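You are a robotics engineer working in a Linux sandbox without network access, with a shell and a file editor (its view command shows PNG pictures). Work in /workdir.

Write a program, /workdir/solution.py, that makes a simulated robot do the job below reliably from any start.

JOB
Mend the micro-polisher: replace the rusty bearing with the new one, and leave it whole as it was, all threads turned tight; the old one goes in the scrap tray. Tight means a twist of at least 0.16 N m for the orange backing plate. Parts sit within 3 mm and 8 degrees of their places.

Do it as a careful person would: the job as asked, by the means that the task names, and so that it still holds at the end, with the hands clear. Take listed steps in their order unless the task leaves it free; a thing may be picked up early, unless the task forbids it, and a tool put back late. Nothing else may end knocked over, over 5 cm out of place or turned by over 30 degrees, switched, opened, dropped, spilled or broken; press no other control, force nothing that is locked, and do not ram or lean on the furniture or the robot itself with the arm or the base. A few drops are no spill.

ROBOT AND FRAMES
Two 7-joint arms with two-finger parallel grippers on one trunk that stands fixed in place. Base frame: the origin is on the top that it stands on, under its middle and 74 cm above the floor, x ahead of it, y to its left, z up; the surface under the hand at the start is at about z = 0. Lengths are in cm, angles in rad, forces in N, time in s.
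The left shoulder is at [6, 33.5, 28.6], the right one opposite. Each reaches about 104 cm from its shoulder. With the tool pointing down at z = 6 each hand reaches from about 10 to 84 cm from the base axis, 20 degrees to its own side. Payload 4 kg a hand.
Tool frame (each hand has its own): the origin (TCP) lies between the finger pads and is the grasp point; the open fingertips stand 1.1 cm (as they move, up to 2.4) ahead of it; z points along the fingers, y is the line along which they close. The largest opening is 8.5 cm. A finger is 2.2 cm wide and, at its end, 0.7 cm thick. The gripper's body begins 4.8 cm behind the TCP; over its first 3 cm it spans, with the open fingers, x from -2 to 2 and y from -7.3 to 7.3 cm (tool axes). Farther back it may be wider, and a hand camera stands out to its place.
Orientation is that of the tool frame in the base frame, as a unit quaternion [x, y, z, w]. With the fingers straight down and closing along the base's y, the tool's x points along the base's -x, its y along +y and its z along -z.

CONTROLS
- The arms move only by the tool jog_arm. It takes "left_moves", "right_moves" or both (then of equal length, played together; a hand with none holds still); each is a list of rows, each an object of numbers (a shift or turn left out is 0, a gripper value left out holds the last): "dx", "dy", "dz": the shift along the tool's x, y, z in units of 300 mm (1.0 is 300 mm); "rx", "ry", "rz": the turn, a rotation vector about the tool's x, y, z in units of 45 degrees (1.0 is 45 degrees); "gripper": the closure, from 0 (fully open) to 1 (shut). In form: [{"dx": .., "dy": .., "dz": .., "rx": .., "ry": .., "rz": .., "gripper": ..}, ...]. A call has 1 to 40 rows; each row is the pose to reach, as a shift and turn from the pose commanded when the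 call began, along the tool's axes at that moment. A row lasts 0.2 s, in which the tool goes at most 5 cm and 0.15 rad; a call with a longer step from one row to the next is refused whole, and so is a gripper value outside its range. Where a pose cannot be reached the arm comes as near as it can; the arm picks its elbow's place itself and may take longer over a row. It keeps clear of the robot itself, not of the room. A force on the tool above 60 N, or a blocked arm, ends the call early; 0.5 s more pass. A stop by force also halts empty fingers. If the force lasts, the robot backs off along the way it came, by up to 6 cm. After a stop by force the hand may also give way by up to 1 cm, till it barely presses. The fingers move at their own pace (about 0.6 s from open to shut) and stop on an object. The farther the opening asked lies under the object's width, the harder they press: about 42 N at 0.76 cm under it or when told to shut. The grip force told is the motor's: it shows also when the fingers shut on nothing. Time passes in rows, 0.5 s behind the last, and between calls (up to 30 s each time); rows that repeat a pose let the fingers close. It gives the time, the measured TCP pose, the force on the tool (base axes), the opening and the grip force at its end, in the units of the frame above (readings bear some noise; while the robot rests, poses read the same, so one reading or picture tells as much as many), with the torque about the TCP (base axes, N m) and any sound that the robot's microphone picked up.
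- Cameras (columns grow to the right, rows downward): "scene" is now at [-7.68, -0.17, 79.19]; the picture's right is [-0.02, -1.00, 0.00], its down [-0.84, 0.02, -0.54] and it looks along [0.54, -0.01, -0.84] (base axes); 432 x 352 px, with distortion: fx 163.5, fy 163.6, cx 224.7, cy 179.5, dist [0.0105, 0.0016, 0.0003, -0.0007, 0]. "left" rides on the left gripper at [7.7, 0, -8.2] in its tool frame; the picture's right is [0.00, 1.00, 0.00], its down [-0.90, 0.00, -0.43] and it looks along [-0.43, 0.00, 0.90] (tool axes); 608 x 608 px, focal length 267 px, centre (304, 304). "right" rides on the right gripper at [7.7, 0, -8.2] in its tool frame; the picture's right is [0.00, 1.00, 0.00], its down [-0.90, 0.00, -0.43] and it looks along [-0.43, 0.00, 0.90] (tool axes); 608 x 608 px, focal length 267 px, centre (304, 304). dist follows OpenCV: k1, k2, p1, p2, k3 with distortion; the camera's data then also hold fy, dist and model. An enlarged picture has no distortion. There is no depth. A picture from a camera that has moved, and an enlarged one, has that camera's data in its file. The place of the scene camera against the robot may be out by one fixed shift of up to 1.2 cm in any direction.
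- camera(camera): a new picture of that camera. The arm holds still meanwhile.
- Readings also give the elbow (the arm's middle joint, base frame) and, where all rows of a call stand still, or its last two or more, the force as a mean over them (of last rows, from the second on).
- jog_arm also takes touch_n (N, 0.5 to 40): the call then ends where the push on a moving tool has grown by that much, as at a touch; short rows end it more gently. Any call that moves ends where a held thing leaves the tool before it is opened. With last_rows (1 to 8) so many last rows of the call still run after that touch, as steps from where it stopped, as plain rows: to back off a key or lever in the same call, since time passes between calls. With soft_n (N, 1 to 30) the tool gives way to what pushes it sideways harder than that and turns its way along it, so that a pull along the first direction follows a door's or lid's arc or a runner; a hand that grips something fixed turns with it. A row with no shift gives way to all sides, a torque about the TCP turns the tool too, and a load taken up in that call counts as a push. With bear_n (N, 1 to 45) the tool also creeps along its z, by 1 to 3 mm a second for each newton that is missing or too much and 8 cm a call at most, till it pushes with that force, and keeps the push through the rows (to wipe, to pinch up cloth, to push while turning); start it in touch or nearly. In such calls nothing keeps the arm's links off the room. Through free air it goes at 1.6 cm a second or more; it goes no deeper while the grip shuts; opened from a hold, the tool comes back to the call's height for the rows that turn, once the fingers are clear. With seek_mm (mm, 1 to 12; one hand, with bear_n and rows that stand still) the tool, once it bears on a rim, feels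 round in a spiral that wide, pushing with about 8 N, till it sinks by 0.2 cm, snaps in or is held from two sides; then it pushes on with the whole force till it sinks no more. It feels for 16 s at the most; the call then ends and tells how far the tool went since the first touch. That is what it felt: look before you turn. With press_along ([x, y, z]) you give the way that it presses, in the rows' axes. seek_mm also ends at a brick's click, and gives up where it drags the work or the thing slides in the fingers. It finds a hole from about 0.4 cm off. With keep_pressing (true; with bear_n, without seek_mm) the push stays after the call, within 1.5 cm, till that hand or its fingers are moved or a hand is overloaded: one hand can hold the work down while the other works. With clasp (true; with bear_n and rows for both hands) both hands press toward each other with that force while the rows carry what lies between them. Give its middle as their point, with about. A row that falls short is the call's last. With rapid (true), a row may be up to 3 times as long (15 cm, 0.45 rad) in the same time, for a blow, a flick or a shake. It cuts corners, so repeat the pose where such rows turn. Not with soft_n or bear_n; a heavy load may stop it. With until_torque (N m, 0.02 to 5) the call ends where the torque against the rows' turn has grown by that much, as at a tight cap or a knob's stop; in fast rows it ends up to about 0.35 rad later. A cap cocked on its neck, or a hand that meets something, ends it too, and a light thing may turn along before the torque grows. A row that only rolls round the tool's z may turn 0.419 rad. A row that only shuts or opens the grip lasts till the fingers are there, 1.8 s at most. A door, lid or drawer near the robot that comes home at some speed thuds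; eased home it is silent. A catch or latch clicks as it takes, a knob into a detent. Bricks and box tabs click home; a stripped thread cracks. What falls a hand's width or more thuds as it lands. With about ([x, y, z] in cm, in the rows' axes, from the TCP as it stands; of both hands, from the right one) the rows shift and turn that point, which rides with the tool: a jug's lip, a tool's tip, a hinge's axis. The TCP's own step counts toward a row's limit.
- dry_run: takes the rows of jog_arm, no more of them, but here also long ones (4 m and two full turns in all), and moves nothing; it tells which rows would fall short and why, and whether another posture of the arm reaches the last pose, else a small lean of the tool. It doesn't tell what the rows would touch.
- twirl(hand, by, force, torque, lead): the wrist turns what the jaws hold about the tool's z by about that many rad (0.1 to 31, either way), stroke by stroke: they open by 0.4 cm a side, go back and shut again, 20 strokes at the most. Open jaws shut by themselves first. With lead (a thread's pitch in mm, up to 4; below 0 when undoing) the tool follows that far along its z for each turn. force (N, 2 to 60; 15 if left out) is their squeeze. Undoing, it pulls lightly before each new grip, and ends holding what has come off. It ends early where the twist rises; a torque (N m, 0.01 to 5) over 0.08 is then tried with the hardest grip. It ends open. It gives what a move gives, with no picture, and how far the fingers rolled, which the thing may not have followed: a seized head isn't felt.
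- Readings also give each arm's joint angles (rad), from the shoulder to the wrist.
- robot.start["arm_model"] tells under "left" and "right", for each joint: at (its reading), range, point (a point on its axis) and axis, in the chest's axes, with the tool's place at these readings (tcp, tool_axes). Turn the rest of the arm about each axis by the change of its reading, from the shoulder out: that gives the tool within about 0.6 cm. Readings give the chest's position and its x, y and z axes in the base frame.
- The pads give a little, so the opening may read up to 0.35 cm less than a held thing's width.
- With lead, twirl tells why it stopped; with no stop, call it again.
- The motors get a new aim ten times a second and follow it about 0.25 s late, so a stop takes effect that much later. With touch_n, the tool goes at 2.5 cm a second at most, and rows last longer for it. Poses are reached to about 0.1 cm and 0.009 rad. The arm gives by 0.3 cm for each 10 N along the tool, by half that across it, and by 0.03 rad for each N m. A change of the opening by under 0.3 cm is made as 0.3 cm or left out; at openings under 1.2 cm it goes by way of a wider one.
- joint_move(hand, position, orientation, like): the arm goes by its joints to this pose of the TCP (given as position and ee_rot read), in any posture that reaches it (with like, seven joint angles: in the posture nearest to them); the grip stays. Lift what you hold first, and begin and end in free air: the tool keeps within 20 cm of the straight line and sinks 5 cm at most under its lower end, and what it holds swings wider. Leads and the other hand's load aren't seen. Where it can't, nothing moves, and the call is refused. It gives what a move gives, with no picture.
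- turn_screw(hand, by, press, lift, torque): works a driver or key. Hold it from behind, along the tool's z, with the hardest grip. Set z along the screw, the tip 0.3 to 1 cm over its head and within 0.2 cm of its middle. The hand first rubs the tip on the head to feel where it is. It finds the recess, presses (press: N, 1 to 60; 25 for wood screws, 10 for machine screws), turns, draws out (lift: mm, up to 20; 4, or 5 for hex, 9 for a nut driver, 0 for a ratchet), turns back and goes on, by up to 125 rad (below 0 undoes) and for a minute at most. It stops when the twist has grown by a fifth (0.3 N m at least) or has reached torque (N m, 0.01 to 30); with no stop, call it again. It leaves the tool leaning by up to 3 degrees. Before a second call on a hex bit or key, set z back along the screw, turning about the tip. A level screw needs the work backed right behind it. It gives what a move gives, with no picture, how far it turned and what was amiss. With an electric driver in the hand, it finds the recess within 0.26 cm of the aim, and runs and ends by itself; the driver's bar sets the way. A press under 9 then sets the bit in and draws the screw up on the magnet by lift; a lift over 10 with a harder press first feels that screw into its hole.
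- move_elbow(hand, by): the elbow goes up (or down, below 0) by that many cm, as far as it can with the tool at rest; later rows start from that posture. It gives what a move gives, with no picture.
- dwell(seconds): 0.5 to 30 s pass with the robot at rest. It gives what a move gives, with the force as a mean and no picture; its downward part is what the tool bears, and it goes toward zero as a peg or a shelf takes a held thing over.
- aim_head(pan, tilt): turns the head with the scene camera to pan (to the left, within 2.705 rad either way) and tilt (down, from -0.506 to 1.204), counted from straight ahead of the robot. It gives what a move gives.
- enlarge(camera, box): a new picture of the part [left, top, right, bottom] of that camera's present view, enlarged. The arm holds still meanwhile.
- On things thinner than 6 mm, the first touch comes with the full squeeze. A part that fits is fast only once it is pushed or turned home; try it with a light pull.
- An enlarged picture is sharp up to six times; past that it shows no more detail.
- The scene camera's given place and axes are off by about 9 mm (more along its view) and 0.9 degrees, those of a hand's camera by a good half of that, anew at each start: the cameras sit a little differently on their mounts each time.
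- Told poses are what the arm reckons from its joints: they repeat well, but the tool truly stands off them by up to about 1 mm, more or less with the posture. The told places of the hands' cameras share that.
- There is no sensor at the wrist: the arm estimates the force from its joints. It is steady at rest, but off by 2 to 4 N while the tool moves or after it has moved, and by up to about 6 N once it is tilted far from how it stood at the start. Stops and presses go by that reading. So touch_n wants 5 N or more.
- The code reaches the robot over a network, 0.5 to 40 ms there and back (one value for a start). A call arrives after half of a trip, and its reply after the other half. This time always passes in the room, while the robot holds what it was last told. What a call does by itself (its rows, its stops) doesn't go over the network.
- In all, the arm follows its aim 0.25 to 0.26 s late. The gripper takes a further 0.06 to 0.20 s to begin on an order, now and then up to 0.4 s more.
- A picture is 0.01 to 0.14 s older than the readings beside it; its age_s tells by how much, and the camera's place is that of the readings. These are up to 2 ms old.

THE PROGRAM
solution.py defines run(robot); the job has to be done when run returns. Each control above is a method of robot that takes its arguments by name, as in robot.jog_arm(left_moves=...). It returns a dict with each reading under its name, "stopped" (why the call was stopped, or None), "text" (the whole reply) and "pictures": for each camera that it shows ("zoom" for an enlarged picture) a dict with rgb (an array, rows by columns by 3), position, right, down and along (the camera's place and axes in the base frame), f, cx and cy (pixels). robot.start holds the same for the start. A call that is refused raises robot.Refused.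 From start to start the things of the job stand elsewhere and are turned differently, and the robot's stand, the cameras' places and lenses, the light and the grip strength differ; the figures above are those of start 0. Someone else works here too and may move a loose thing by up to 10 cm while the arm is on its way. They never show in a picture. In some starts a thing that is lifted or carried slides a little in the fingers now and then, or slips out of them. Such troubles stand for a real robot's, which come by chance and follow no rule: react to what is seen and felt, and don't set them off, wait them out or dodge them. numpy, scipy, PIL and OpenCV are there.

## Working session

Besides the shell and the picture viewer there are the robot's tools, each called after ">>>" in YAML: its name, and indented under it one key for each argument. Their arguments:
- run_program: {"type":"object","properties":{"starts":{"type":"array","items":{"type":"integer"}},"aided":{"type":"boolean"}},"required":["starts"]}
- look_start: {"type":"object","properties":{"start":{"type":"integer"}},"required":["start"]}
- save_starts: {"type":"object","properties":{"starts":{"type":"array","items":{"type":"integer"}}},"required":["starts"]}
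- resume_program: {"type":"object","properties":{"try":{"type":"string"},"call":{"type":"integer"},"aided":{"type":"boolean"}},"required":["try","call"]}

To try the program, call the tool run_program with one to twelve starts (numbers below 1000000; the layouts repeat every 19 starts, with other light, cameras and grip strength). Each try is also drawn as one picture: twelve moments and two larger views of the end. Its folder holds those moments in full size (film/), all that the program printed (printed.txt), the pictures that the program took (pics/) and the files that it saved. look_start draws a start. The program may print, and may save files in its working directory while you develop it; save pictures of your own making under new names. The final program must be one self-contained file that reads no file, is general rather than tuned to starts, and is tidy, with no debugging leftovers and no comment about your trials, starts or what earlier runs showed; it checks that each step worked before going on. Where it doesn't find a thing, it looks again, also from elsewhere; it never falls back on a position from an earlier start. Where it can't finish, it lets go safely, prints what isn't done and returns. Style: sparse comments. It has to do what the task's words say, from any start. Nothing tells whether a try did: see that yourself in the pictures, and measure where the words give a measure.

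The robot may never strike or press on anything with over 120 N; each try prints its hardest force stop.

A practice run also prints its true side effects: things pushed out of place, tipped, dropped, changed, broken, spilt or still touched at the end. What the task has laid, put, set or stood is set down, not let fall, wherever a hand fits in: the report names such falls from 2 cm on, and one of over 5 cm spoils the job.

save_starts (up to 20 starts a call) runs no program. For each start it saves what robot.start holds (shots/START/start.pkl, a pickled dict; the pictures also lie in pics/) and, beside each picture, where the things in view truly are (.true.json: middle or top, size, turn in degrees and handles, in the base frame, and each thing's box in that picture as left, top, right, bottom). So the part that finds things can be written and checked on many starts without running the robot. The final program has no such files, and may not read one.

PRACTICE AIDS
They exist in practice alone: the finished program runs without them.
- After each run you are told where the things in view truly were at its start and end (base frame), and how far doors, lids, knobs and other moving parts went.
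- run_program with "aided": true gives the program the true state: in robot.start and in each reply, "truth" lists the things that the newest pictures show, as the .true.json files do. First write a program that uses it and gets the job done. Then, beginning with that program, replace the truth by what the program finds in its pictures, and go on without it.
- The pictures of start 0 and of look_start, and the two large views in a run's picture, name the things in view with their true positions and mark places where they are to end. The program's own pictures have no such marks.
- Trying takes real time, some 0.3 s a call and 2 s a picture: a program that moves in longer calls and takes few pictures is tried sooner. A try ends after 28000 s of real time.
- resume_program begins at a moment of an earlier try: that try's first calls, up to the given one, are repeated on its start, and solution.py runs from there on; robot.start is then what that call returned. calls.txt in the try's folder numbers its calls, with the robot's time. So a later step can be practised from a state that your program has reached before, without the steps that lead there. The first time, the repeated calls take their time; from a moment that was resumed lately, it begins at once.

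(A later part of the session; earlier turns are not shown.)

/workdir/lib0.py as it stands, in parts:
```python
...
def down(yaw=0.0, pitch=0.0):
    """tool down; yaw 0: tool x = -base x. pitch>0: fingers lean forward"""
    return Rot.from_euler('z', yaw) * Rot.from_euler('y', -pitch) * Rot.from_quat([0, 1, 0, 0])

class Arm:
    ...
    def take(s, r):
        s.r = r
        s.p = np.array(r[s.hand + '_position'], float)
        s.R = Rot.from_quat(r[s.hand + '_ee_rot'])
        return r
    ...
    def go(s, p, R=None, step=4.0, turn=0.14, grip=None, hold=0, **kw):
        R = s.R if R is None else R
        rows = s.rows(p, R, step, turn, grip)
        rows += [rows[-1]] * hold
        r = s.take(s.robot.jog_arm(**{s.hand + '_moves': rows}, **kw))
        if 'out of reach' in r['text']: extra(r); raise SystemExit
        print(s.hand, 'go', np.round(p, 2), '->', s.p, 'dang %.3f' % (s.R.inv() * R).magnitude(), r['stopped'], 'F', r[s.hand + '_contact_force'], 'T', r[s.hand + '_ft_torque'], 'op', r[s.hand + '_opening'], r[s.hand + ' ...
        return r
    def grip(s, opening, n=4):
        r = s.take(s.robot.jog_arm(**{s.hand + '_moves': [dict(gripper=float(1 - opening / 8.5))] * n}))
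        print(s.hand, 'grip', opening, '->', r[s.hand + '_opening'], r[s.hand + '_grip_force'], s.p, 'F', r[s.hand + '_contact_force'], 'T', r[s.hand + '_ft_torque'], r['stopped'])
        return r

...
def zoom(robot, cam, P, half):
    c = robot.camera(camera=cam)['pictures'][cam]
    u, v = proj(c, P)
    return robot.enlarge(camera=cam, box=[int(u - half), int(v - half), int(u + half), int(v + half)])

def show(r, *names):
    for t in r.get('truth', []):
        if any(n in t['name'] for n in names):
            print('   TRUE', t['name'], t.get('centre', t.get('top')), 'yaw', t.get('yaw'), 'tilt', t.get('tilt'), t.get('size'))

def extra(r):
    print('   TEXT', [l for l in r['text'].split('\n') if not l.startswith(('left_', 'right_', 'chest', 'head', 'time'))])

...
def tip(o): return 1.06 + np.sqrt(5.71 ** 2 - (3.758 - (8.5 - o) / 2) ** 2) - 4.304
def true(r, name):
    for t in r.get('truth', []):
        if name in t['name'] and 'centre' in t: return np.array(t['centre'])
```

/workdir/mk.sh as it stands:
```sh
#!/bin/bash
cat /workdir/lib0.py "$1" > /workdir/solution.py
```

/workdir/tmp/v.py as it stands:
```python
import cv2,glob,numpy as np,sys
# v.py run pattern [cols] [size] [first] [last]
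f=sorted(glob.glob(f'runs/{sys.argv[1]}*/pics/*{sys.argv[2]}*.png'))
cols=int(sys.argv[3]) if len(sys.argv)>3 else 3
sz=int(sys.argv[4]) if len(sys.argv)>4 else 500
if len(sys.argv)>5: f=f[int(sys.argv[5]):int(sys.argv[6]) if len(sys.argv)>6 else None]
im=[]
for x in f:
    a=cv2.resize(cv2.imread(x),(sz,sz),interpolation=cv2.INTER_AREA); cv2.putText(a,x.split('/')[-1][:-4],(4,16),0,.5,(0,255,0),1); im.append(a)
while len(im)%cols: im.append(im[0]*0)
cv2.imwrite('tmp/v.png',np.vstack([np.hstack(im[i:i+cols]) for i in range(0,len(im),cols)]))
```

>>> resume_program:
  try: "009_start1"
  call: 183
  aided: true

```text
start 1: the program ran to its end; ended at 423 s after 67 calls; force stops 0; side effects: spot polisher is still touched; picture: runs/010_start1/film.png
truly, at the start (base frame, cm): micro-polisher middle [40.4, -4.5, 5.8], turned -16.0 degrees; new bearing middle [65.5, -6.2, 1.1], turned 0.0 degrees; bearing cover middle [49.8, -7.2, 6.8], turned -16.0 degrees; blue dust seal middle [49.8, -7.2, 8.0], turned -16.0 degrees; brass counterweight middle [50.3, -7.3, 9.0], turned -16.0 degrees; white spacer middle [49.8, -7.2, 10.0], turned -16.0 degrees; orange backing plate middle [49.8, -7.2, 11.9], turned -16.0 degrees; yellow foam pad middle [49.8, -7.2, 14.2], turned -16.0 degrees; scrap tray top [66.9, 7.6, 0.4], turned 3.0 degrees; polisher leaflet middle [48.3, 28.1, 13.3], turned 0.0 degrees; teal parts tray middle [65.5, -6.2, 0.6], turned 0.0 degrees
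truly, at the end (base frame, cm): micro-polisher middle [40.4, -4.3, 5.8], turned -16.0 degrees; new bearing middle [49.9, -7.0, 6.3], turned -1.0 degrees; bearing cover middle [43.8, -29.0, 0.7], turned -15.0 degrees; blue dust seal middle [51.9, -27.0, 0.5], turned -16.0 degrees; brass counterweight middle [58.3, -24.1, 0.6], turned -16.0 degrees; white spacer middle [57.9, -17.0, 0.5], turned -16.0 degrees; orange backing plate middle [44.0, -21.9, 1.3], turned -16.0 degrees; yellow foam pad middle [52.1, -20.0, 1.0], turned -16.0 degrees; rusty bearing middle [63.1, 4.3, 1.1], turned -17.0 degrees; scrap tray top [66.9, 7.6, 0.4], turned 3.0 degrees; teal parts tray middle [65.3, -6.3, 0.6], turned 0.0 degrees; scrap tray middle [66.9, 7.6, 1.2], turned 3.0 degrees; polisher leaflet middle [48.3, 28.1, 13.3], turned 0.0 degrees
   13.1 ] -> [49.96 -6.98 13.19] dang 0.002 None F [-0.9, -3.8, 15.9] T [0.05, 0.11, 0.04] op 2.88 33.9 t 403.8
right go [49.96 -6.98 12.79] -> [49.96 -6.99 12.83] dang 0.000 None F [-1.8, -3.6, 16.5] T [-0.06, -0.04, 0.02] op 2.88 33.7 t 405.1
right go [49.96 -6.99 12.43] -> [49.99 -6.99 12.44] dang 0.000 None F [-0.8, -2.5, 16.2] T [-0.16, 0.18, 0.0] op 2.88 33.7 t 406.4
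right go [49.99 -6.99 12.04] -> [50.   -6.99 11.99] dang 0.000 None F [-2.1, -3.5, 16.0] T [0.01, -0.04, -0.02] op 2.88 33.5 t 407.8
right go [50.   -6.99 11.59] -> [49.98 -7.   11.61] dang 0.000 None F [-1.2, -3.5, 15.9] T [-0.05, 0.13, 0.01] op 2.88 34.1 t 409.1
right go [49.98 -7.   11.21] -> [49.99 -6.98 11.22] dang 0.000 None F [-1.5, -2.8, 16.8] T [-0.06, 0.12, -0.08] op 2.88 34.0 t 410.4
right go [49.99 -6.98 10.82] -> [50.   -7.   10.77] dang 0.000 None F [-2.5, -2.9, 16.4] T [-0.04, 0.02, -0.08] op 2.88 33.9 t 411.7
right go [50.   -7.   10.37] -> [49.98 -7.01 10.42] dang 0.000 None F [-0.8, -2.6, 15.5] T [0.0, 0.26, -0.06] op 2.88 33.5 t 413.0
right go [49.98 -7.01 10.02] -> [50.   -7.   10.01] dang 0.000 None F [-1.3, -3.5, 18.1] T [0.06, 0.25, -0.02] op 2.88 33.6 t 414.3
right go [50.   -7.    9.61] -> [50.   -6.99  9.62] dang 0.000 None F [-1.2, -3.0, 15.8] T [0.11, 0.33, 0.04] op 2.88 33.8 t 415.6
right go [50.   -6.99  9.22] -> [49.99 -6.99  9.24] dang 0.002 None F [-2.2, -3.1, 15.2] T [0.13, 0.25, 0.02] op 2.88 33.8 t 416.9
right go [49.99 -6.99  8.84] -> [50.01 -6.98  8.79] dang 0.000 None F [-2.2, -3.6, 15.5] T [0.27, 0.21, 0.05] op 2.88 33.7 t 418.3
right go [50.01 -6.98  8.39] -> [50.03 -7.    8.52] dang 0.002 None F [-1.5, -2.9, 17.6] T [0.08, 0.38, 0.11] op 2.88 34.4 t 419.6
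   TRUE micro-polisher [40.4, -4.3, 5.8] yaw -16.0 tilt 0 [26.8, 5.8, 11.6]
   TRUE new bearing [49.9, -7.0, 6.3] yaw -1.0 tilt 0 [3.0, 3.0, 1.4]
   TRUE bearing cover [43.8, -29.0, 0.7] yaw -15.0 tilt 0 [4.3, 4.3, 1.4]
   TRUE rusty bearing [63.1, 4.3, 1.1] yaw -17.0 tilt 0 [3.0, 3.0, 1.4]
right grip 4.5 -> 4.51 0.1 [50.03 -7.    8.53] F [0.9, -0.5, -1.0] T [0.15, 0.25, 0.1] None
right go [49.82 -7.   17.  ] -> [49.59 -7.04 15.89] dang 0.002 None F [2.5, -1.5, -2.3] T [0.29, 0.35, -0.19] op 4.51 0.1 t 422.9
   TRUE micro-polisher [40.4, -4.3, 5.8] yaw -16.0 tilt 0 [26.8, 5.8, 11.6]
   TRUE new bearing [49.9, -7.0, 6.3] yaw -1.0 tilt 0 [3.0, 3.0, 1.4]
   TRUE bearing cover [43.8, -29.0, 0.7] yaw -15.0 tilt 0 [4.3, 4.3, 1.4]
   TRUE rusty bearing [63.1, 4.3, 1.1] yaw -17.0 tilt 0 [3.0, 3.0, 1.4]
```

```bash
cd /workdir; cat > pr.sh <<'E'
#!/bin/bash
sed 's/right //; s/None//; s/dang.....[0-9]//; s/stopped in row.*got/TOUCH/; s/  */ /g' /workdir/runs/$1*/printed.txt | cut -c1-${2:-130}
E
chmod +x pr.sh; ./pr.sh 010
```

```text
[40.09 -4.11 3.87] [-5.5, 9.1, 24.0] 5.21
 TEXT ["left joints allow a turn about the tool's z of: [1.571, -6.283]"]
 TRUE micro-polisher [40.3, -4.1, 5.8] yaw -16.0 tilt 0 [26.8, 5.8, 11.6]
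 TRUE rusty bearing [49.7, -6.8, 6.3] yaw -16.0 tilt 0 [3.0, 3.0, 1.4]
go [49.7 -6.8 8.55] -> [49.66 -6.83 8.6 ] F [0.5, -0.5, -1.6] T [0.21, -0.02, 0.06] op 4.51 0.0 t 350.8
go [49.7 -6.8 8.55] -> [49.77 -6.85 8.58] F [1.2, -1.1, 0.0] T [0.15, 0.1, 0.07] op 4.51 0.1 t 351.5
go [49.7 -6.8 8.55] -> [49.68 -6.76 8.57] F [-0.6, -0.8, -2.4] T [0.08, -0.22, -0.05] op 4.51 0.0 t 352.2
grip 0 -> 3.0 33.7 [49.64 -6.81 8.52] F [1.4, -0.2, -1.2] T [0.18, -0.06, 0.02] 
go [49.64 -6.81 8.92] -> [49.64 -6.81 8.52] F [3.2, 1.1, -9.4] T [0.09, -0.03, -0.1] op 3.0 34.1 t 355.7
 L [40.08, -4.11, 3.85] [-5.6, 9.1, 23.6]
go [49.64 -6.81 8.92] -> [49.62 -6.97 8.54] F [2.3, -2.4, -19.8] T [-0.02, -0.01, -0.04] op 3.0 33.4 t 357.1
 L [40.1, -4.22, 3.82] [-4.7, 6.9, 23.6]
go [49.62 -6.97 8.94] -> [49.59 -6.98 8.76] F [2.1, -3.0, -22.1] T [0.09, 0.03, -0.09] op 3.0 33.5 t 358.4
 L [40.1, -4.25, 3.83] [-5.2, 7.8, 24.4]
go [49.59 -6.98 9.16] -> [49.58 -6.93 9.18] F [2.1, -2.9, -22.4] T [0.09, 0.08, -0.07] op 3.0 33.8 t 359.7
 L [40.14, -4.23, 3.85] [-4.3, 8.2, 24.5]
go [49.58 -6.93 9.58] -> [49.58 -6.93 9.6 ] F [2.0, -4.7, -22.3] T [0.22, -0.06, -0.08] op 3.0 34.3 t 361.0
 L [40.13, -4.24, 3.88] [-4.9, 8.6, 25.5]
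go [49.58 -6.93 10. ] -> [49.56 -6.95 10.06] F [1.8, -4.4, -21.9] T [0.24, -0.11, 0.0] op 3.0 34.2 t 362.3
 L [40.13, -4.25, 3.9] [-4.5, 7.8, 24.7]
go [49.56 -6.95 10.46] -> [49.54 -6.93 10.38] F [1.6, -4.7, -22.5] T [0.3, -0.03, 0.03] op 3.0 33.7 t 363.6
 L [40.14, -4.25, 3.91] [-5.1, 8.2, 26.0]
go [49.54 -6.93 10.78] -> [49.59 -6.9 10.78] F [1.2, -2.6, -21.7] T [0.02, 0.01, 0.02] op 3.0 34.1 t 365.0
 L [40.16, -4.24, 3.9] [-3.9, 8.0, 24.6]
go [49.59 -6.9 11.18] -> [49.55 -6.92 11.19] F [2.3, -3.4, -22.6] T [0.07, -0.08, 0.03] op 3.0 34.1 t 366.3
 L [40.16, -4.25, 3.93] [-4.4, 7.7, 25.3]
go [49.55 -6.92 11.59] -> [49.57 -6.96 11.63] F [3.1, -3.1, -22.6] T [0.08, 0.03, -0.07] op 3.0 33.7 t 367.6
 L [40.17, -4.27, 3.91] [-4.0, 7.4, 24.8]
go [49.57 -6.96 12.03] -> [49.56 -6.89 12.01] F [2.2, -2.2, -22.3] T [-0.17, -0.17, 0.05] op 3.0 33.9 t 368.9
 L [40.18, -4.25, 3.93] [-4.6, 8.1, 25.9]
go [49.56 -6.89 12.41] -> [49.57 -6.87 12.37] F [1.0, -3.6, -22.5] T [-0.03, -0.21, 0.07] op 3.0 34.2 t 370.2
 L [40.2, -4.24, 3.9] [-3.9, 8.2, 25.1]
go [49.57 -6.87 12.77] -> [49.55 -6.9 12.86] F [2.6, -2.7, -23.3] T [-0.03, 0.08, -0.05] op 3.0 33.7 t 371.5
 L [40.21, -4.26, 3.91] [-3.9, 8.0, 25.3]
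go [49.55 -6.9 13.26] -> [49.7 -6.76 14.09] F [1.2, -2.5, -2.3] T [-0.12, 0.04, -0.25] op 3.0 34.0 t 373.2
 L [40.28, -4.24, 3.66] [-2.2, 7.3, 22.1]
 TRUE micro-polisher [40.4, -4.3, 5.8] yaw -16.0 tilt 0 [26.8, 5.8, 11.6]
 TRUE rusty bearing [49.8, -6.8, 11.7] yaw -16.0 tilt 1 [3.0, 3.0, 1.4]
go [49.7 -6.8 16. ] -> [49.65 -6.69 15.91] F [0.0, -0.2, -1.7] T [-0.03, -0.2, -0.03] op 3.0 33.9 t 374.7
go [63 4 16] -> [62.95 3.99 16.1 ] F [0.8, -1.2, -2.9] T [0.19, 0.13, -0.12] op 3.0 33.3 t 377.0
go [63 4 5] -> [63.04 3.93 5.1 ] F [-0.1, -0.7, -1.9] T [-0.07, 0.04, -0.04] op 3.0 33.6 t 378.9
go [63. 4. 1.5] -> [63.08 3.99 4.75] TOUCH F [1.5, -0.5, -1.2] T [-0.15, 0.13, -0.09] op 3.0 33.8 t 380.0
grip 4.5 -> 4.48 0.0 [63.08 3.98 4.77] F [1.6, -0.4, -1.4] T [-0.13, 0.15, -0.07] 
go [63 4 9] -> [62.91 4.02 8.93] F [-0.3, -1.6, -1.9] T [0.22, -0.05, 0.08] op 4.48 0.1 t 382.7
go [65.5 -6.2 9. ] -> [65.41 -6.19 9.04] F [0.8, -2.1, -1.3] T [0.25, 0.21, -0.09] op 4.48 0.1 t 383.8
 TRUE new bearing [65.5, -6.2, 1.1] yaw 0.0 tilt 0 [3.0, 3.0, 1.4]
 TRUE bearing cover [43.8, -29.0, 0.7] yaw -15.0 tilt 0 [4.3, 4.3, 1.4]
 TRUE rusty bearing [63.1, 4.3, 1.1] yaw -17.0 tilt 0 [3.0, 3.0, 1.4]
go [65.5 -6.2 3.43] -> [65.66 -6.24 3.41] F [0.1, -0.6, -1.7] T [0.2, 0.03, -0.07] op 4.48 0.0 t 384.7
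go [65.5 -6.2 3.43] -> [65.44 -6.18 3.42] F [1.6, -0.9, -1.5] T [0.22, 0.28, -0.18] op 4.48 0.2 t 385.4
go [65.5 -6.2 3.43] -> [65.48 -6.26 3.47] F [1.0, -1.1, -1.0] T [0.24, 0.2, -0.21] op 4.48 0.1 t 386.9
grip 0 -> 2.88 33.7 [65.54 -6.34 3.53] F [0.9, 0.7, 0.9] T [0.06, 0.1, -0.13] 
go [65.5 -6.2 17. ] -> [65.52 -6.07 16.88] F [0.3, -1.0, -2.2] T [0.09, 0.12, -0.11] op 2.88 33.9 t 391.1
go [49.7 -6.8 17. ] -> [49.6 -6.84 17.02] F [2.5, -1.9, -1.2] T [0.12, 0.26, -0.14] op 2.88 33.7 t 392.4
 TRUE micro-polisher [40.4, -4.3, 5.8] yaw -16.0 tilt 0 [26.8, 5.8, 11.6]
 TRUE new bearing [49.5, -6.8, 14.6] yaw -1.0 tilt 0 [3.0, 3.0, 1.4]
 TRUE bearing cover [43.8, -29.0, 0.7] yaw -15.0 tilt 0 [4.3, 4.3, 1.4]
 TRUE rusty bearing [63.1, 4.3, 1.1] yaw -17.0 tilt 0 [3.0, 3.0, 1.4]
 L {'name': 'micro-polisher', 'centre': [40.4, -4.3, 5.8], 'size': [26.8, 5.8, 11.6], 'yaw': -16.0, 'tilt': 0, 'foot_top_z': [0.0,
go [49.82 -7. 15. ] -> [49.88 -6.96 15.06] F [0.9, -0.6, -1.6] T [-0.05, 0.05, -0.09] op 2.88 33.6 t 393.2
go [49.82 -7. 15. ] -> [49.87 -6.97 14.97] F [-0.3, -1.1, -2.2] T [0.03, -0.21, -0.09] op 2.88 33.5 t 393.9
go [49.82 -7. 15. ] -> [49.76 -6.99 14.99] F [-0.2, -1.7, -2.5] T [0.14, -0.17, -0.02] op 2.88 33.7 t 394.6
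go [49.76 -6.99 14.59] -> [49.77 -7.01 14.62] F [0.9, -2.1, -1.7] T [0.18, 0.04, 0.0] op 2.88 33.7 t 395.9
go [49.77 -7.01 14.22] -> [49.81 -6.99 14.19] F [0.4, -1.9, -1.2] T [0.07, -0.12, 0.03] op 2.88 33.2 t 397.2
go [49.81 -6.99 13.79] -> [49.81 -6.98 13.8 ] F [1.0, -0.8, -1.3] T [-0.01, -0.11, -0.01] op 2.88 33.7 t 398.6
go [49.81 -6.98 13.4 ] -> [49.85 -6.99 13.56] F [-0.2, -1.6, 2.9] T [0.1, 0.03, 0.03] op 2.88 33.9 t 399.9
go [49.85 -6.99 13.16] -> [49.87 -6.99 13.56] F [-0.3, -2.3, 7.6] T [0.09, 0.04, 0.01] op 2.88 33.8 t 401.2
go [49.87 -6.99 13.16] -> [49.93 -7. 13.5 ] F [-2.1, -4.0, 13.9] T [0.11, 0.04, -0.01] op 2.88 34.0 t 402.5
go [49.93 -7. 13.1 ] -> [49.96 -6.98 13.19] F [-0.9, -3.8, 15.9] T [0.05, 0.11, 0.04] op 2.88 33.9 t 403.8
go [49.96 -6.98 12.79] -> [49.96 -6.99 12.83] F [-1.8, -3.6, 16.5] T [-0.06, -0.04, 0.02] op 2.88 33.7 t 405.1
go [49.96 -6.99 12.43] -> [49.99 -6.99 12.44] F [-0.8, -2.5, 16.2] T [-0.16, 0.18, 0.0] op 2.88 33.7 t 406.4
go [49.99 -6.99 12.04] -> [50. -6.99 11.99] F [-2.1, -3.5, 16.0] T [0.01, -0.04, -0.02] op 2.88 33.5 t 407.8
go [50. -6.99 11.59] -> [49.98 -7. 11.61] F [-1.2, -3.5, 15.9] T [-0.05, 0.13, 0.01] op 2.88 34.1 t 409.1
go [49.98 -7. 11.21] -> [49.99 -6.98 11.22] F [-1.5, -2.8, 16.8] T [-0.06, 0.12, -0.08] op 2.88 34.0 t 410.4
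go [49.99 -6.98 10.82] -> [50. -7. 10.77] F [-2.5, -2.9, 16.4] T [-0.04, 0.02, -0.08] op 2.88 33.9 t 411.7
go [50. -7. 10.37] -> [49.98 -7.01 10.42] F [-0.8, -2.6, 15.5] T [0.0, 0.26, -0.06] op 2.88 33.5 t 413.0
go [49.98 -7.01 10.02] -> [50. -7. 10.01] F [-1.3, -3.5, 18.1] T [0.06, 0.25, -0.02] op 2.88 33.6 t 414.3
go [50. -7. 9.61] -> [50. -6.99 9.62] F [-1.2, -3.0, 15.8] T [0.11, 0.33, 0.04] op 2.88 33.8 t 415.6
go [50. -6.99 9.22] -> [49.99 -6.99 9.24] F [-2.2, -3.1, 15.2] T [0.13, 0.25, 0.02] op 2.88 33.8 t 416.9
go [49.99 -6.99 8.84] -> [50.01 -6.98 8.79] F [-2.2, -3.6, 15.5] T [0.27, 0.21, 0.05] op 2.88 33.7 t 418.3
go [50.01 -6.98 8.39] -> [50.03 -7. 8.52] F [-1.5, -2.9, 17.6] T [0.08, 0.38, 0.11] op 2.88 34.4 t 419.6
 TRUE micro-polisher [40.4, -4.3, 5.8] yaw -16.0 tilt 0 [26.8, 5.8, 11.6]
 TRUE new bearing [49.9, -7.0, 6.3] yaw -1.0 tilt 0 [3.0, 3.0, 1.4]
 TRUE bearing cover [43.8, -29.0, 0.7] yaw -15.0 tilt 0 [4.3, 4.3, 1.4]
 TRUE rusty bearing [63.1, 4.3, 1.1] yaw -17.0 tilt 0 [3.0, 3.0, 1.4]
grip 4.5 -> 4.51 0.1 [50.03 -7. 8.53] F [0.9, -0.5, -1.0] T [0.15, 0.25, 0.1] 
go [49.82 -7. 17. ] -> [49.59 -7.04 15.89] F [2.5, -1.5, -2.3] T [0.29, 0.35, -0.19] op 4.51 0.1 t 422.9
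 TRUE micro-polisher [40.4, -4.3, 5.8] yaw -16.0 tilt 0 [26.8, 5.8, 11.6]
 TRUE new bearing [49.9, -7.0, 6.3] yaw -1.0 tilt 0 [3.0, 3.0, 1.4]
 TRUE bearing cover [43.8, -29.0, 0.7] yaw -15.0 tilt 0 [4.3, 4.3, 1.4]
 TRUE rusty bearing [63.1, 4.3, 1.1] yaw -17.0 tilt 0 [3.0, 3.0, 1.4]
```

```bash
cd /workdir; tail -1 runs/010_start1/calls.txt; cat > tmp/e9.py <<'E'
import io, contextlib
def quiet(f, *a, **k):
    with contextlib.redirect_stdout(io.StringIO()): return f(*a, **k)
def run(robot):
    R = Arm(robot, 'right'); L = Arm(robot, 'left')
    yaw = np.radians(-16)
    D = down(yaw + np.pi); D2 = down(yaw + np.pi - 1.57)
    for name, w, h, z0, grab, spot in (('cover', 4.2, 1.4, 6.1, .25, [43.8, -29]), ('seal', 3.4, .9, 7.5, .15, [51.9, -27]), ('brass', 3.75, 1.1, 8.4, .15, [57.85, -23.97]), ('spacer', 2.2, 1.0, 9.5, .15, [57.9, -17]), ('plate', 5.1, 2.6, 10.6, 1.5, [44, -21.9])):
        print('-----', name)
        Dn = D2 if name == 'brass' else D
        quiet(R.go, spot + [17], Dn, grip=1 - (w + 1.4) / 8.5)
        quiet(fine, R, spot + [grab + tip(w)], Dn); R.grip(0, 6); off = R.p[2]
        quiet(R.go, spot + [18], Dn); quiet(R.go, [49.85, -7, 18], Dn)
        r = robot.camera(camera='right'); show(r, name, 'micro')
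        S = true(r, 'micro') * [1, 1, 0] + 9.82 * np.array([np.cos(yaw), np.sin(yaw), 0])
        quiet(fine, R, S + [0, 0, 12 + off], Dn)
        r = R.go(S + [0, 0, z0 + off - 1], Dn, step=0.4, touch_n=6); print('   bottom at', R.p[2] - off)
        if name == 'plate': break
        if name == 'seal':
            r = R.take(robot.jog_arm(right_moves=[{}] * 15, bear_n=22)); print('   bottom at', R.p[2] - off, r['right_contact_force'], r['time']); extra(r)
        R.grip(w + 1.4); quiet(R.go, S + [0, 0, 17], Dn)
        r = robot.camera(camera='right'); show(r, name, 'micro')
    r = zoom(robot, 'right', S + [0, 0, 12], 110); show(r, 'plate', 'micro')
E
./mk.sh tmp/e9.py; python3 tmp/v.py 010 zoom 5 330 -5
```

```text
250 422.9 s enlarge
```

>>> resume_program:
  try: "010_start1"
  call: 250
  aided: true

```text
start 1: the program ran to its end; ended at 509 s after 73 calls; force stops 0; side effects: spot polisher is still touched; spot plate is still touched; picture: runs/011_start1/film.png
truly, at the start (base frame, cm): micro-polisher middle [40.4, -4.5, 5.8], turned -16.0 degrees; new bearing middle [65.5, -6.2, 1.1], turned 0.0 degrees; bearing cover middle [49.8, -7.2, 6.8], turned -16.0 degrees; blue dust seal middle [49.8, -7.2, 8.0], turned -16.0 degrees; brass counterweight middle [50.3, -7.3, 9.0], turned -16.0 degrees; white spacer middle [49.8, -7.2, 10.0], turned -16.0 degrees; orange backing plate middle [49.8, -7.2, 11.9], turned -16.0 degrees; yellow foam pad middle [49.8, -7.2, 14.2], turned -16.0 degrees; scrap tray top [66.9, 7.6, 0.4], turned 3.0 degrees; polisher leaflet middle [48.3, 28.1, 13.3], turned 0.0 degrees; teal parts tray middle [65.5, -6.2, 0.6], turned 0.0 degrees
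truly, at the end (base frame, cm): micro-polisher middle [40.3, -4.4, 5.8], turned -15.0 degrees; new bearing middle [49.8, -7.0, 6.3], turned -1.0 degrees; bearing cover middle [53.0, -32.5, 0.7], turned -17.0 degrees; blue dust seal middle [49.8, -7.0, 7.5], turned -16.0 degrees; brass counterweight middle [49.8, -7.0, 12.1], turned -16.0 degrees; white spacer middle [49.6, -7.4, 13.2], turned -15.0 degrees; orange backing plate middle [49.8, -7.0, 15.2], turned -16.0 degrees; yellow foam pad middle [52.1, -20.0, 1.0], turned -16.0 degrees; rusty bearing middle [63.1, 4.3, 1.1], turned -17.0 degrees; scrap tray top [66.9, 7.6, 0.4], turned 3.0 degrees; teal parts tray middle [65.3, -6.3, 0.6], turned 0.0 degrees; scrap tray middle [66.9, 7.6, 1.2], turned 3.0 degrees; polisher leaflet middle [48.3, 28.1, 13.3], turned 0.0 degrees
ro-polisher [40.3, -4.4, 5.8] yaw -16.0 tilt 0 [26.8, 5.8, 11.6]
   TRUE blue dust seal [49.7, -7.1, 7.5] yaw -16.0 tilt 0 [3.4, 3.4, 0.9]
----- brass
right grip 0 -> 3.81 33.9 [ 57.89 -24.01   2.49] F [0.5, -1.8, -0.7] T [0.28, 0.13, -0.08] None
   TRUE micro-polisher [40.3, -4.4, 5.8] yaw -16.0 tilt 0 [26.8, 5.8, 11.6]
   TRUE brass counterweight [49.8, -6.9, 15.9] yaw -16.0 tilt 0 [3.8, 4.2, 1.1]
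right go [49.74 -7.11  9.89] -> [49.76 -7.07 14.02] dang 0.008 stopped in row 4 (right hand): the force on the tool changed by as much as was asked; the commanded pose now lies on the row's line, as far along as the tool got F [1.1, -2.0, -0.9] T [0.31, 0.11, -0.17] op 3.81 33.9 t 475.9
   bottom at 11.53
right grip 5.15 -> 5.21 0.1 [49.76 -7.07 14.04] F [1.4, -1.8, -1.4] T [0.33, 0.14, -0.17] None
   TRUE micro-polisher [40.3, -4.5, 5.8] yaw -16.0 tilt 0 [26.8, 5.8, 11.6]
   TRUE brass counterweight [49.8, -7.0, 12.1] yaw -16.0 tilt 0 [3.8, 4.2, 1.1]
----- spacer
right grip 0 -> 2.21 33.7 [ 57.92 -16.94   2.53] F [2.6, -0.5, -1.6] T [0.12, 0.27, -0.09] None
   TRUE micro-polisher [40.3, -4.5, 5.8] yaw -15.0 tilt 0 [26.8, 5.8, 11.6]
   TRUE white spacer [49.9, -7.1, 16.0] yaw -16.0 tilt 0 [2.2, 2.2, 1.0]
right go [49.74 -7.21 11.03] -> [49.77 -7.22 15.03] dang 0.008 stopped in row 2 (right hand): the force on the tool changed by as much as was asked; the commanded pose now lies on the row's line, as far along as the tool got F [0.5, 1.3, 0.3] T [-0.21, -0.11, -0.16] op 2.21 33.5 t 493.1
   bottom at 12.5
right grip 3.6 -> 3.61 0.0 [49.67 -7.31 15.05] F [0.2, -0.1, -1.0] T [-0.05, -0.14, -0.24] None
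   TRUE micro-polisher [40.3, -4.4, 5.8] yaw -15.0 tilt 0 [26.8, 5.8, 11.6]
   TRUE white spacer [49.6, -7.3, 13.2] yaw -15.0 tilt 0 [2.2, 2.2, 1.0]
----- plate
right grip 0 -> 5.07 33.6 [ 44.08 -21.91   3.52] F [0.6, -0.8, -0.8] T [0.19, -0.02, -0.02] None
   TRUE micro-polisher [40.3, -4.4, 5.8] yaw -15.0 tilt 0 [26.8, 5.8, 11.6]
   TRUE orange backing plate [49.9, -7.0, 15.8] yaw -16.0 tilt 0 [5.2, 5.1, 2.6]
right go [49.74 -7.11 13.12] -> [49.71 -6.93 15.34] dang 0.005 stopped in row 3 (right hand): the force on the tool changed by as much as was asked; the commanded pose now lies on the row's line, as far along as the tool got F [0.0, -0.3, -1.1] T [-0.07, 0.0, -0.09] op 5.04 31.3 t 509.4
   bottom at 11.82
   TRUE micro-polisher [40.3, -4.4, 5.8] yaw -15.0 tilt 0 [26.8, 5.8, 11.6]
   TRUE orange backing plate [49.8, -7.0, 15.2] yaw -16.0 tilt 5 [5.2, 5.1, 2.6]
```

View /workdir/tmp/v.png

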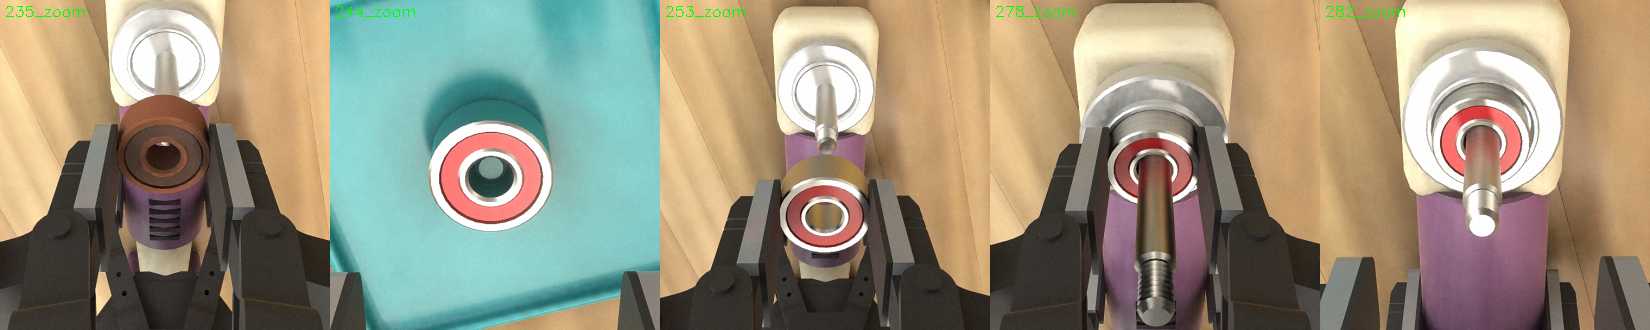

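```bash
cd /workdir; ./pr.sh 011 | head -14;  tail -1 runs/011_start1/calls.txt
```

```text
----- cover
grip 0 -> 0.0 26.9 [ 43.8 -29.01 2.47] F [0.9, -2.1, -0.3] T [0.4, 0.13, -0.12] 
 TRUE micro-polisher [40.4, -4.3, 5.8] yaw -16.0 tilt 0 [26.8, 5.8, 11.6]
 TRUE bearing cover [53.0, -32.5, 0.7] yaw -17.0 tilt 0 [4.3, 4.3, 1.4]
go [49.84 -7.01 7.57] -> [49.77 -7.01 13.94] TOUCH F [0.9, -2.0, 0.0] T [0.28, 0.07, -0.06] op 0.0 27.0 t 435.6
 bottom at 11.469999999999999
grip 5.6 -> 5.63 0.0 [49.79 -7.01 13.97] F [1.1, -1.6, -1.7] T [0.25, 0.1, -0.02] 
 TRUE micro-polisher [40.2, -4.4, 5.8] yaw -16.0 tilt 0 [26.8, 5.8, 11.6]
 TRUE bearing cover [53.0, -32.5, 0.7] yaw -17.0 tilt 0 [4.3, 4.3, 1.4]
----- seal
grip 0 -> 3.39 33.6 [ 51.9 -26.99 2.49] F [0.3, -0.7, -1.2] T [0.02, 0.21, -0.13] 
 TRUE micro-polisher [40.2, -4.4, 5.8] yaw -16.0 tilt 0 [26.8, 5.8, 11.6]
 TRUE blue dust seal [49.8, -7.0, 16.0] yaw -16.0 tilt 0 [3.4, 3.4, 0.9]
go [49.64 -7.11 8.99] -> [49.66 -7.11 13.73] TOUCH F [1.2, -0.3, -2.6] T [0.23, -0.13, -0.14] op 3.39 33.9 t 455.4
323 509.5 s enlarge
```

```bash
cd /workdir; python3 - <<'E'
s=open('tmp/e9.py').read()
s=s.replace("""        quiet(fine, R, spot + [grab + tip(w)], Dn); R""","""        quiet(R.go, spot + [9], Dn)
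        r = robot.camera(camera='right'); show(r, name); spot = list(true(r, name)[:2])
        quiet(R.go, spot + [9], Dn)
        quiet(fine, R, spot + [grab + tip(w)], Dn); R""")
s=s.replace("S = true(r, 'micro') * [1, 1, 0] + 9.82 *","S = true(r, 'micro') * [1, 1, 0] + (9.82 + 0.5 * (name == 'brass')) *")
open('tmp/e9.py','w').write(s)
E
./mk.sh tmp/e9.py
```

```text
(no output)
```

>>> resume_program:
  try: "010_start1"
  call: 250
  aided: true

```text
start 1: the program ran to its end; ended at 513 s after 82 calls; force stops 0; side effects: spot polisher is still touched; spot plate is still touched; picture: runs/012_start1/film.png
truly, at the start (base frame, cm): micro-polisher middle [40.4, -4.5, 5.8], turned -16.0 degrees; new bearing middle [65.5, -6.2, 1.1], turned 0.0 degrees; bearing cover middle [49.8, -7.2, 6.8], turned -16.0 degrees; blue dust seal middle [49.8, -7.2, 8.0], turned -16.0 degrees; brass counterweight middle [50.3, -7.3, 9.0], turned -16.0 degrees; white spacer middle [49.8, -7.2, 10.0], turned -16.0 degrees; orange backing plate middle [49.8, -7.2, 11.9], turned -16.0 degrees; yellow foam pad middle [49.8, -7.2, 14.2], turned -16.0 degrees; scrap tray top [66.9, 7.6, 0.4], turned 3.0 degrees; polisher leaflet middle [48.3, 28.1, 13.3], turned 0.0 degrees; teal parts tray middle [65.5, -6.2, 0.6], turned 0.0 degrees
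truly, at the end (base frame, cm): micro-polisher middle [40.4, -4.5, 5.8], turned -16.0 degrees; new bearing middle [49.8, -7.1, 6.3], turned -1.0 degrees; bearing cover middle [53.0, -32.5, 0.7], turned -17.0 degrees; blue dust seal middle [49.8, -7.1, 7.5], turned -16.0 degrees; brass counterweight middle [50.3, -7.3, 8.5], turned -16.0 degrees; white spacer middle [49.8, -7.1, 9.5], turned -16.0 degrees; orange backing plate middle [49.8, -7.1, 12.4], turned -16.0 degrees; yellow foam pad middle [52.1, -20.0, 1.0], turned -16.0 degrees; rusty bearing middle [63.1, 4.3, 1.1], turned -17.0 degrees; scrap tray top [66.9, 7.6, 0.4], turned 3.0 degrees; teal parts tray middle [65.3, -6.3, 0.6], turned 0.0 degrees; scrap tray middle [66.9, 7.6, 1.2], turned 3.0 degrees; polisher leaflet middle [48.3, 28.1, 13.3], turned 0.0 degrees
.1]
right grip 0 -> 3.81 33.5 [ 58.35 -24.13   2.45] F [1.0, -2.6, -0.8] T [0.47, 0.11, -0.05] None
   TRUE micro-polisher [40.3, -4.4, 5.8] yaw -15.0 tilt 0 [26.8, 5.8, 11.6]
   TRUE brass counterweight [49.9, -7.0, 16.1] yaw -16.0 tilt 1 [3.8, 4.2, 1.1]
right go [50.22 -7.24  9.85] -> [50.21 -7.23 10.4 ] dang 0.002 stopped in row 12 (right hand): the force on the tool changed by as much as was asked; the commanded pose now lies on the row's line, as far along as the tool got F [1.0, -1.8, -1.3] T [0.3, -0.05, -0.09] op 3.81 33.7 t 477.2
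   bottom at 7.95
right grip 5.15 -> 5.21 0.0 [50.21 -7.23 10.41] F [1.1, -1.9, -0.7] T [0.31, -0.06, -0.09] None
   TRUE micro-polisher [40.3, -4.5, 5.8] yaw -16.0 tilt 0 [26.8, 5.8, 11.6]
   TRUE brass counterweight [50.2, -7.3, 8.5] yaw -16.0 tilt 0 [3.8, 4.2, 1.1]
----- spacer
   TRUE white spacer [57.9, -17.0, 0.5] yaw -16.0 tilt 0 [2.2, 2.2, 1.0]
right grip 0 -> 2.21 33.9 [ 57.92 -17.     2.65] F [-0.2, -0.2, 0.0] T [-0.05, -0.01, -0.23] None
   TRUE micro-polisher [40.3, -4.5, 5.8] yaw -15.0 tilt 0 [26.8, 5.8, 11.6]
   TRUE white spacer [49.9, -7.0, 15.9] yaw -15.0 tilt 1 [2.2, 2.2, 1.0]
right go [49.74 -7.21 11.15] -> [49.75 -7.16 11.65] dang 0.007 stopped in row 9 (right hand): the force on the tool changed by as much as was asked; the commanded pose now lies on the row's line, as far along as the tool got F [0.9, 0.9, -1.1] T [0.04, -0.1, -0.13] op 2.21 33.8 t 494.9
   bottom at 9.0
right grip 3.6 -> 3.61 0.0 [49.76 -7.25 11.65] F [0.7, 0.0, -1.0] T [0.01, -0.05, -0.19] None
   TRUE micro-polisher [40.3, -4.5, 5.8] yaw -16.0 tilt 0 [26.8, 5.8, 11.6]
   TRUE white spacer [49.8, -7.1, 9.5] yaw -16.0 tilt 0 [2.2, 2.2, 1.0]
----- plate
   TRUE orange backing plate [44.0, -21.9, 1.3] yaw -16.0 tilt 0 [5.2, 5.1, 2.6]
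right grip 0 -> 5.07 34.0 [ 44.05 -21.82   3.69] F [0.7, -1.2, 2.7] T [0.03, 0.03, 0.03] None
   TRUE micro-polisher [40.4, -4.5, 5.8] yaw -16.0 tilt 0 [26.8, 5.8, 11.6]
   TRUE orange backing plate [50.0, -7.0, 15.8] yaw -16.0 tilt 1 [5.2, 5.1, 2.6]
right go [49.84 -7.21 13.29] -> [49.8  -7.1  14.76] dang 0.003 stopped in row 5 (right hand): the force on the tool changed by as much as was asked; the commanded pose now lies on the row's line, as far along as the tool got F [0.9, -0.5, -1.6] T [0.3, 0.05, -0.05] op 5.07 34.0 t 513.3
   bottom at 11.07
   TRUE micro-polisher [40.4, -4.5, 5.8] yaw -16.0 tilt 0 [26.8, 5.8, 11.6]
   TRUE orange backing plate [49.8, -7.1, 12.4] yaw -16.0 tilt 0 [5.2, 5.1, 2.6]
```

```bash
cd /workdir; ./pr.sh 012 | head -22 | grep -v micro;  tail -1 runs/012_start1/calls.txt
```

```text
----- cover
 TRUE bearing cover [43.8, -29.0, 0.7] yaw -15.0 tilt 0 [4.3, 4.3, 1.4]
grip 0 -> 0.0 27.0 [ 43.89 -28.92 2.58] F [0.5, -0.9, -1.6] T [0.11, -0.06, -0.21] 
 TRUE bearing cover [53.0, -32.5, 0.7] yaw -17.0 tilt 0 [4.3, 4.3, 1.4]
go [49.84 -7.01 7.68] -> [49.79 -6.95 13.93] TOUCH F [0.7, -1.7, -0.3] T [0.25, 0.16, 0.13] op 0.0 27.4 t 439.0
 bottom at 11.35
grip 5.6 -> 5.63 0.1 [49.78 -6.94 13.96] F [0.1, -2.4, -1.4] T [0.43, -0.02, 0.18] 
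 TRUE bearing cover [53.0, -32.5, 0.7] yaw -17.0 tilt 0 [4.3, 4.3, 1.4]
----- seal
 TRUE blue dust seal [51.9, -27.0, 0.5] yaw -16.0 tilt 0 [3.4, 3.4, 0.9]
grip 0 -> 3.39 34.2 [ 51.85 -26.96 2.5 ] F [-0.4, -0.5, -1.3] T [-0.01, -0.01, 0.21] 
 TRUE blue dust seal [49.9, -7.0, 15.9] yaw -16.0 tilt 0 [3.4, 3.4, 0.9]
go [49.74 -7.11 9. ] -> [49.7 -7.04 13.68] TOUCH F [2.1, 0.1, -5.5] T [0.17, 0.11, -0.16] op 3.39 33.8 t 455.1
 bottom at 11.18
 bottom at 7.029999999999999 [-4.4, -1.5, 8.5] 458.6
 TEXT ["joints allow a turn about the tool's z of: [2.793, -4.712]"]
grip 4.8 -> 4.79 0.1 [49.69 -7.04 9.54] F [1.2, -0.8, 0.6] T [0.12, 0.17, -0.22] 
 TRUE blue dust seal [49.8, -7.0, 7.5] yaw -16.0 tilt 2 [3.4, 3.4, 0.9]
332 513.3 s enlarge
```

```bash
cd /workdir; cat > tmp/e10.py <<'E'
import io, contextlib
def quiet(f, *a, **k):
    with contextlib.redirect_stdout(io.StringIO()): return f(*a, **k)
def spin(R, ang, n, dz=0, **kw):
    rows = [dict(rz=ang * i / n / (np.pi / 4), dz=dz * i / n / 30) for i in range(1, n + 1)]
    R0 = R.R
    r = R.take(R.robot.jog_arm(right_moves=rows, **kw))
    print('spin', ang, 'did %.2f' % (R0.inv() * R.R).as_rotvec()[2], R.p, 'F', r['right_contact_force'], 'T', r['right_ft_torque'], 'L', r['left_ft_torque'][2], r['right_opening'], (r['stopped'] or '')[:90], r['time'], r.get('sound'))
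    if 'sound' in r['text'] or 'crack' in r['text']: extra(r)
    return r
def run(robot):
    R = Arm(robot, 'right'); L = Arm(robot, 'left')
    r = R.take(robot.jog_arm(right_moves=[{}] * 5, bear_n=6)); print(R.p, r['right_contact_force'])
    spin(R, 1.3, 6, bear_n=6)
    for k in range(12):
        quiet(R.grip, 6.2, 2); quiet(spin, R, -2.6, 7); quiet(R.grip, 0, 2)
        r = spin(R, 2.6, 13, dz=0.05, until_torque=0.25, **(dict(bear_n=6) if k < 2 else {}))
        q = robot.camera(camera='right'); show(q, 'plate')
        if r['stopped']: break
    for i in range(14):
        spin(R, 0.03, 1); 
        r = robot.dwell(seconds=0.5); print('    ', r['right_ft_torque'], r['left_ft_torque'], r['left_contact_force'])
        if i % 4 == 3: show(robot.camera(camera='right'), 'plate')
E
./mk.sh tmp/e10.py
```

```text
(no output)
```

>>> resume_program:
  try: "012_start1"
  call: 332
  aided: true

```text
start 1: the program ran to its end; ended at 562 s after 43 calls; force stops 0; side effects: spot polisher is still touched; spot plate is still touched; picture: runs/013_start1/film.png
truly, at the start (base frame, cm): micro-polisher middle [40.4, -4.5, 5.8], turned -16.0 degrees; new bearing middle [65.5, -6.2, 1.1], turned 0.0 degrees; bearing cover middle [49.8, -7.2, 6.8], turned -16.0 degrees; blue dust seal middle [49.8, -7.2, 8.0], turned -16.0 degrees; brass counterweight middle [50.3, -7.3, 9.0], turned -16.0 degrees; white spacer middle [49.8, -7.2, 10.0], turned -16.0 degrees; orange backing plate middle [49.8, -7.2, 11.9], turned -16.0 degrees; yellow foam pad middle [49.8, -7.2, 14.2], turned -16.0 degrees; scrap tray top [66.9, 7.6, 0.4], turned 3.0 degrees; polisher leaflet middle [48.3, 28.1, 13.3], turned 0.0 degrees; teal parts tray middle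 [65.5, -6.2, 0.6], turned 0.0 degrees
truly, at the end (base frame, cm): micro-polisher middle [40.3, -4.5, 5.8], turned -16.0 degrees; new bearing middle [49.8, -7.1, 6.3], turned -1.0 degrees; bearing cover middle [53.0, -32.5, 0.7], turned -17.0 degrees; blue dust seal middle [49.8, -7.1, 7.5], turned -16.0 degrees; brass counterweight middle [50.2, -7.3, 8.5], turned -16.0 degrees; white spacer middle [49.8, -7.2, 9.5], turned -16.0 degrees; orange backing plate middle [49.8, -7.1, 12.3], turned 51.0 degrees; yellow foam pad middle [52.1, -20.0, 1.0], turned -16.0 degrees; rusty bearing middle [63.1, 4.3, 1.1], turned -17.0 degrees; scrap tray top [66.9, 7.6, 0.4], turned 3.0 degrees; teal parts tray middle [65.3, -6.3, 0.6], turned 0.0 degrees; scrap tray middle [66.9, 7.6, 1.2], turned 3.0 degrees; polisher leaflet middle [48.3, 28.1, 13.3], turned 0.0 degrees
, -0.04, -0.04] [0.67, 0.54, -0.05] [0.9, 1.6, 20.7]
spin 0.03 did 0.03 [49.74 -7.13 13.95] F [1.4, -1.6, -1.0] T [0.27, 0.24, -0.05] L -0.09 5.15  540.2 None
     [0.22, 0.18, -0.05] [0.55, 0.52, -0.04] [0.8, 1.9, 20.6]
spin 0.03 did 0.03 [49.74 -7.13 13.95] F [0.4, 0.1, -1.7] T [-0.03, -0.07, -0.06] L -0.2 5.15  541.9 None
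     [-0.01, -0.1, -0.06] [-0.04, -0.16, -0.29] [-1.0, 4.2, 21.4]
spin 0.03 did 0.04 [49.74 -7.14 13.95] F [0.3, -1.4, -0.8] T [0.02, 0.02, -0.06] L -0.18 5.15  543.6 None
     [0.05, -0.02, -0.09] [-0.07, -0.19, -0.27] [-1.1, 4.2, 21.4]
   TRUE orange backing plate [49.8, -7.1, 12.3] yaw 69.0 tilt 0 [5.2, 5.1, 2.6]
spin 0.03 did 0.03 [49.73 -7.13 13.95] F [-0.5, -0.4, -2.0] T [0.03, -0.14, 0.03] L -0.27 5.15  545.3 None
     [-0.03, -0.15, 0.03] [0.64, 0.42, -0.16] [0.4, 1.7, 20.4]
spin 0.03 did 0.03 [49.73 -7.13 13.95] F [-0.8, -0.1, -1.4] T [0.02, -0.22, 0.01] L -0.22 5.15  547.1 None
     [0.02, -0.24, -0.01] [-0.5, -0.18, -0.29] [0.4, 4.0, 19.1]
spin 0.03 did 0.03 [49.73 -7.13 13.94] F [1.1, -1.8, -1.5] T [0.22, 0.09, 0.03] L -0.33 5.15  548.8 None
     [0.24, 0.06, 0.05] [-0.14, -0.17, -0.29] [-1.3, 4.5, 21.7]
spin 0.03 did 0.03 [49.72 -7.13 13.94] F [0.6, -2.6, -1.8] T [0.34, -0.05, 0.05] L -0.51 5.15  550.5 None
     [0.34, -0.06, 0.04] [0.22, -0.16, -0.39] [-1.1, 4.0, 21.8]
   TRUE orange backing plate [49.8, -7.1, 12.3] yaw 62.0 tilt 0 [5.2, 5.1, 2.6]
spin 0.03 did 0.03 [49.72 -7.13 13.94] F [0.2, -0.3, -0.7] T [0.09, -0.03, 0.07] L -0.28 5.15  552.2 None
     [0.01, -0.06, 0.07] [0.6, 0.44, -0.22] [0.4, 1.8, 20.5]
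spin 0.03 did 0.03 [49.72 -7.13 13.94] F [-1.4, -1.5, -0.4] T [0.34, -0.22, 0.0] L -0.35 5.15  553.9 None
     [0.35, -0.25, 0.0] [-0.03, -0.21, -0.48] [-1.3, 4.2, 21.3]
spin 0.03 did 0.03 [49.72 -7.12 13.94] F [0.5, -1.4, 0.3] T [0.23, 0.05, -0.01] L -0.18 5.15  555.6 None
     [0.34, 0.1, -0.01] [-0.16, -0.19, -0.34] [0.1, 2.7, 18.7]
spin 0.03 did 0.03 [49.71 -7.13 13.94] F [1.0, -0.9, -1.0] T [0.16, 0.06, -0.07] L -0.43 5.15  557.4 None
     [0.19, -0.02, -0.07] [0.87, 0.38, -0.23] [-1.2, 2.6, 23.2]
   TRUE orange backing plate [49.8, -7.1, 12.3] yaw 55.0 tilt 0 [5.2, 5.1, 2.6]
spin 0.03 did 0.03 [49.71 -7.12 13.94] F [-0.1, -1.3, -0.7] T [0.24, -0.14, -0.15] L -0.17 5.15  559.1 None
     [0.3, -0.15, -0.16] [-0.44, -0.15, -0.34] [-0.1, 3.8, 19.5]
spin 0.03 did 0.04 [49.71 -7.12 13.94] F [0.7, -0.9, -0.2] T [0.07, 0.05, -0.17] L -0.26 5.15  560.8 None
     [0.05, 0.0, -0.14] [0.51, 0.49, -0.14] [0.2, 1.9, 20.4]
```

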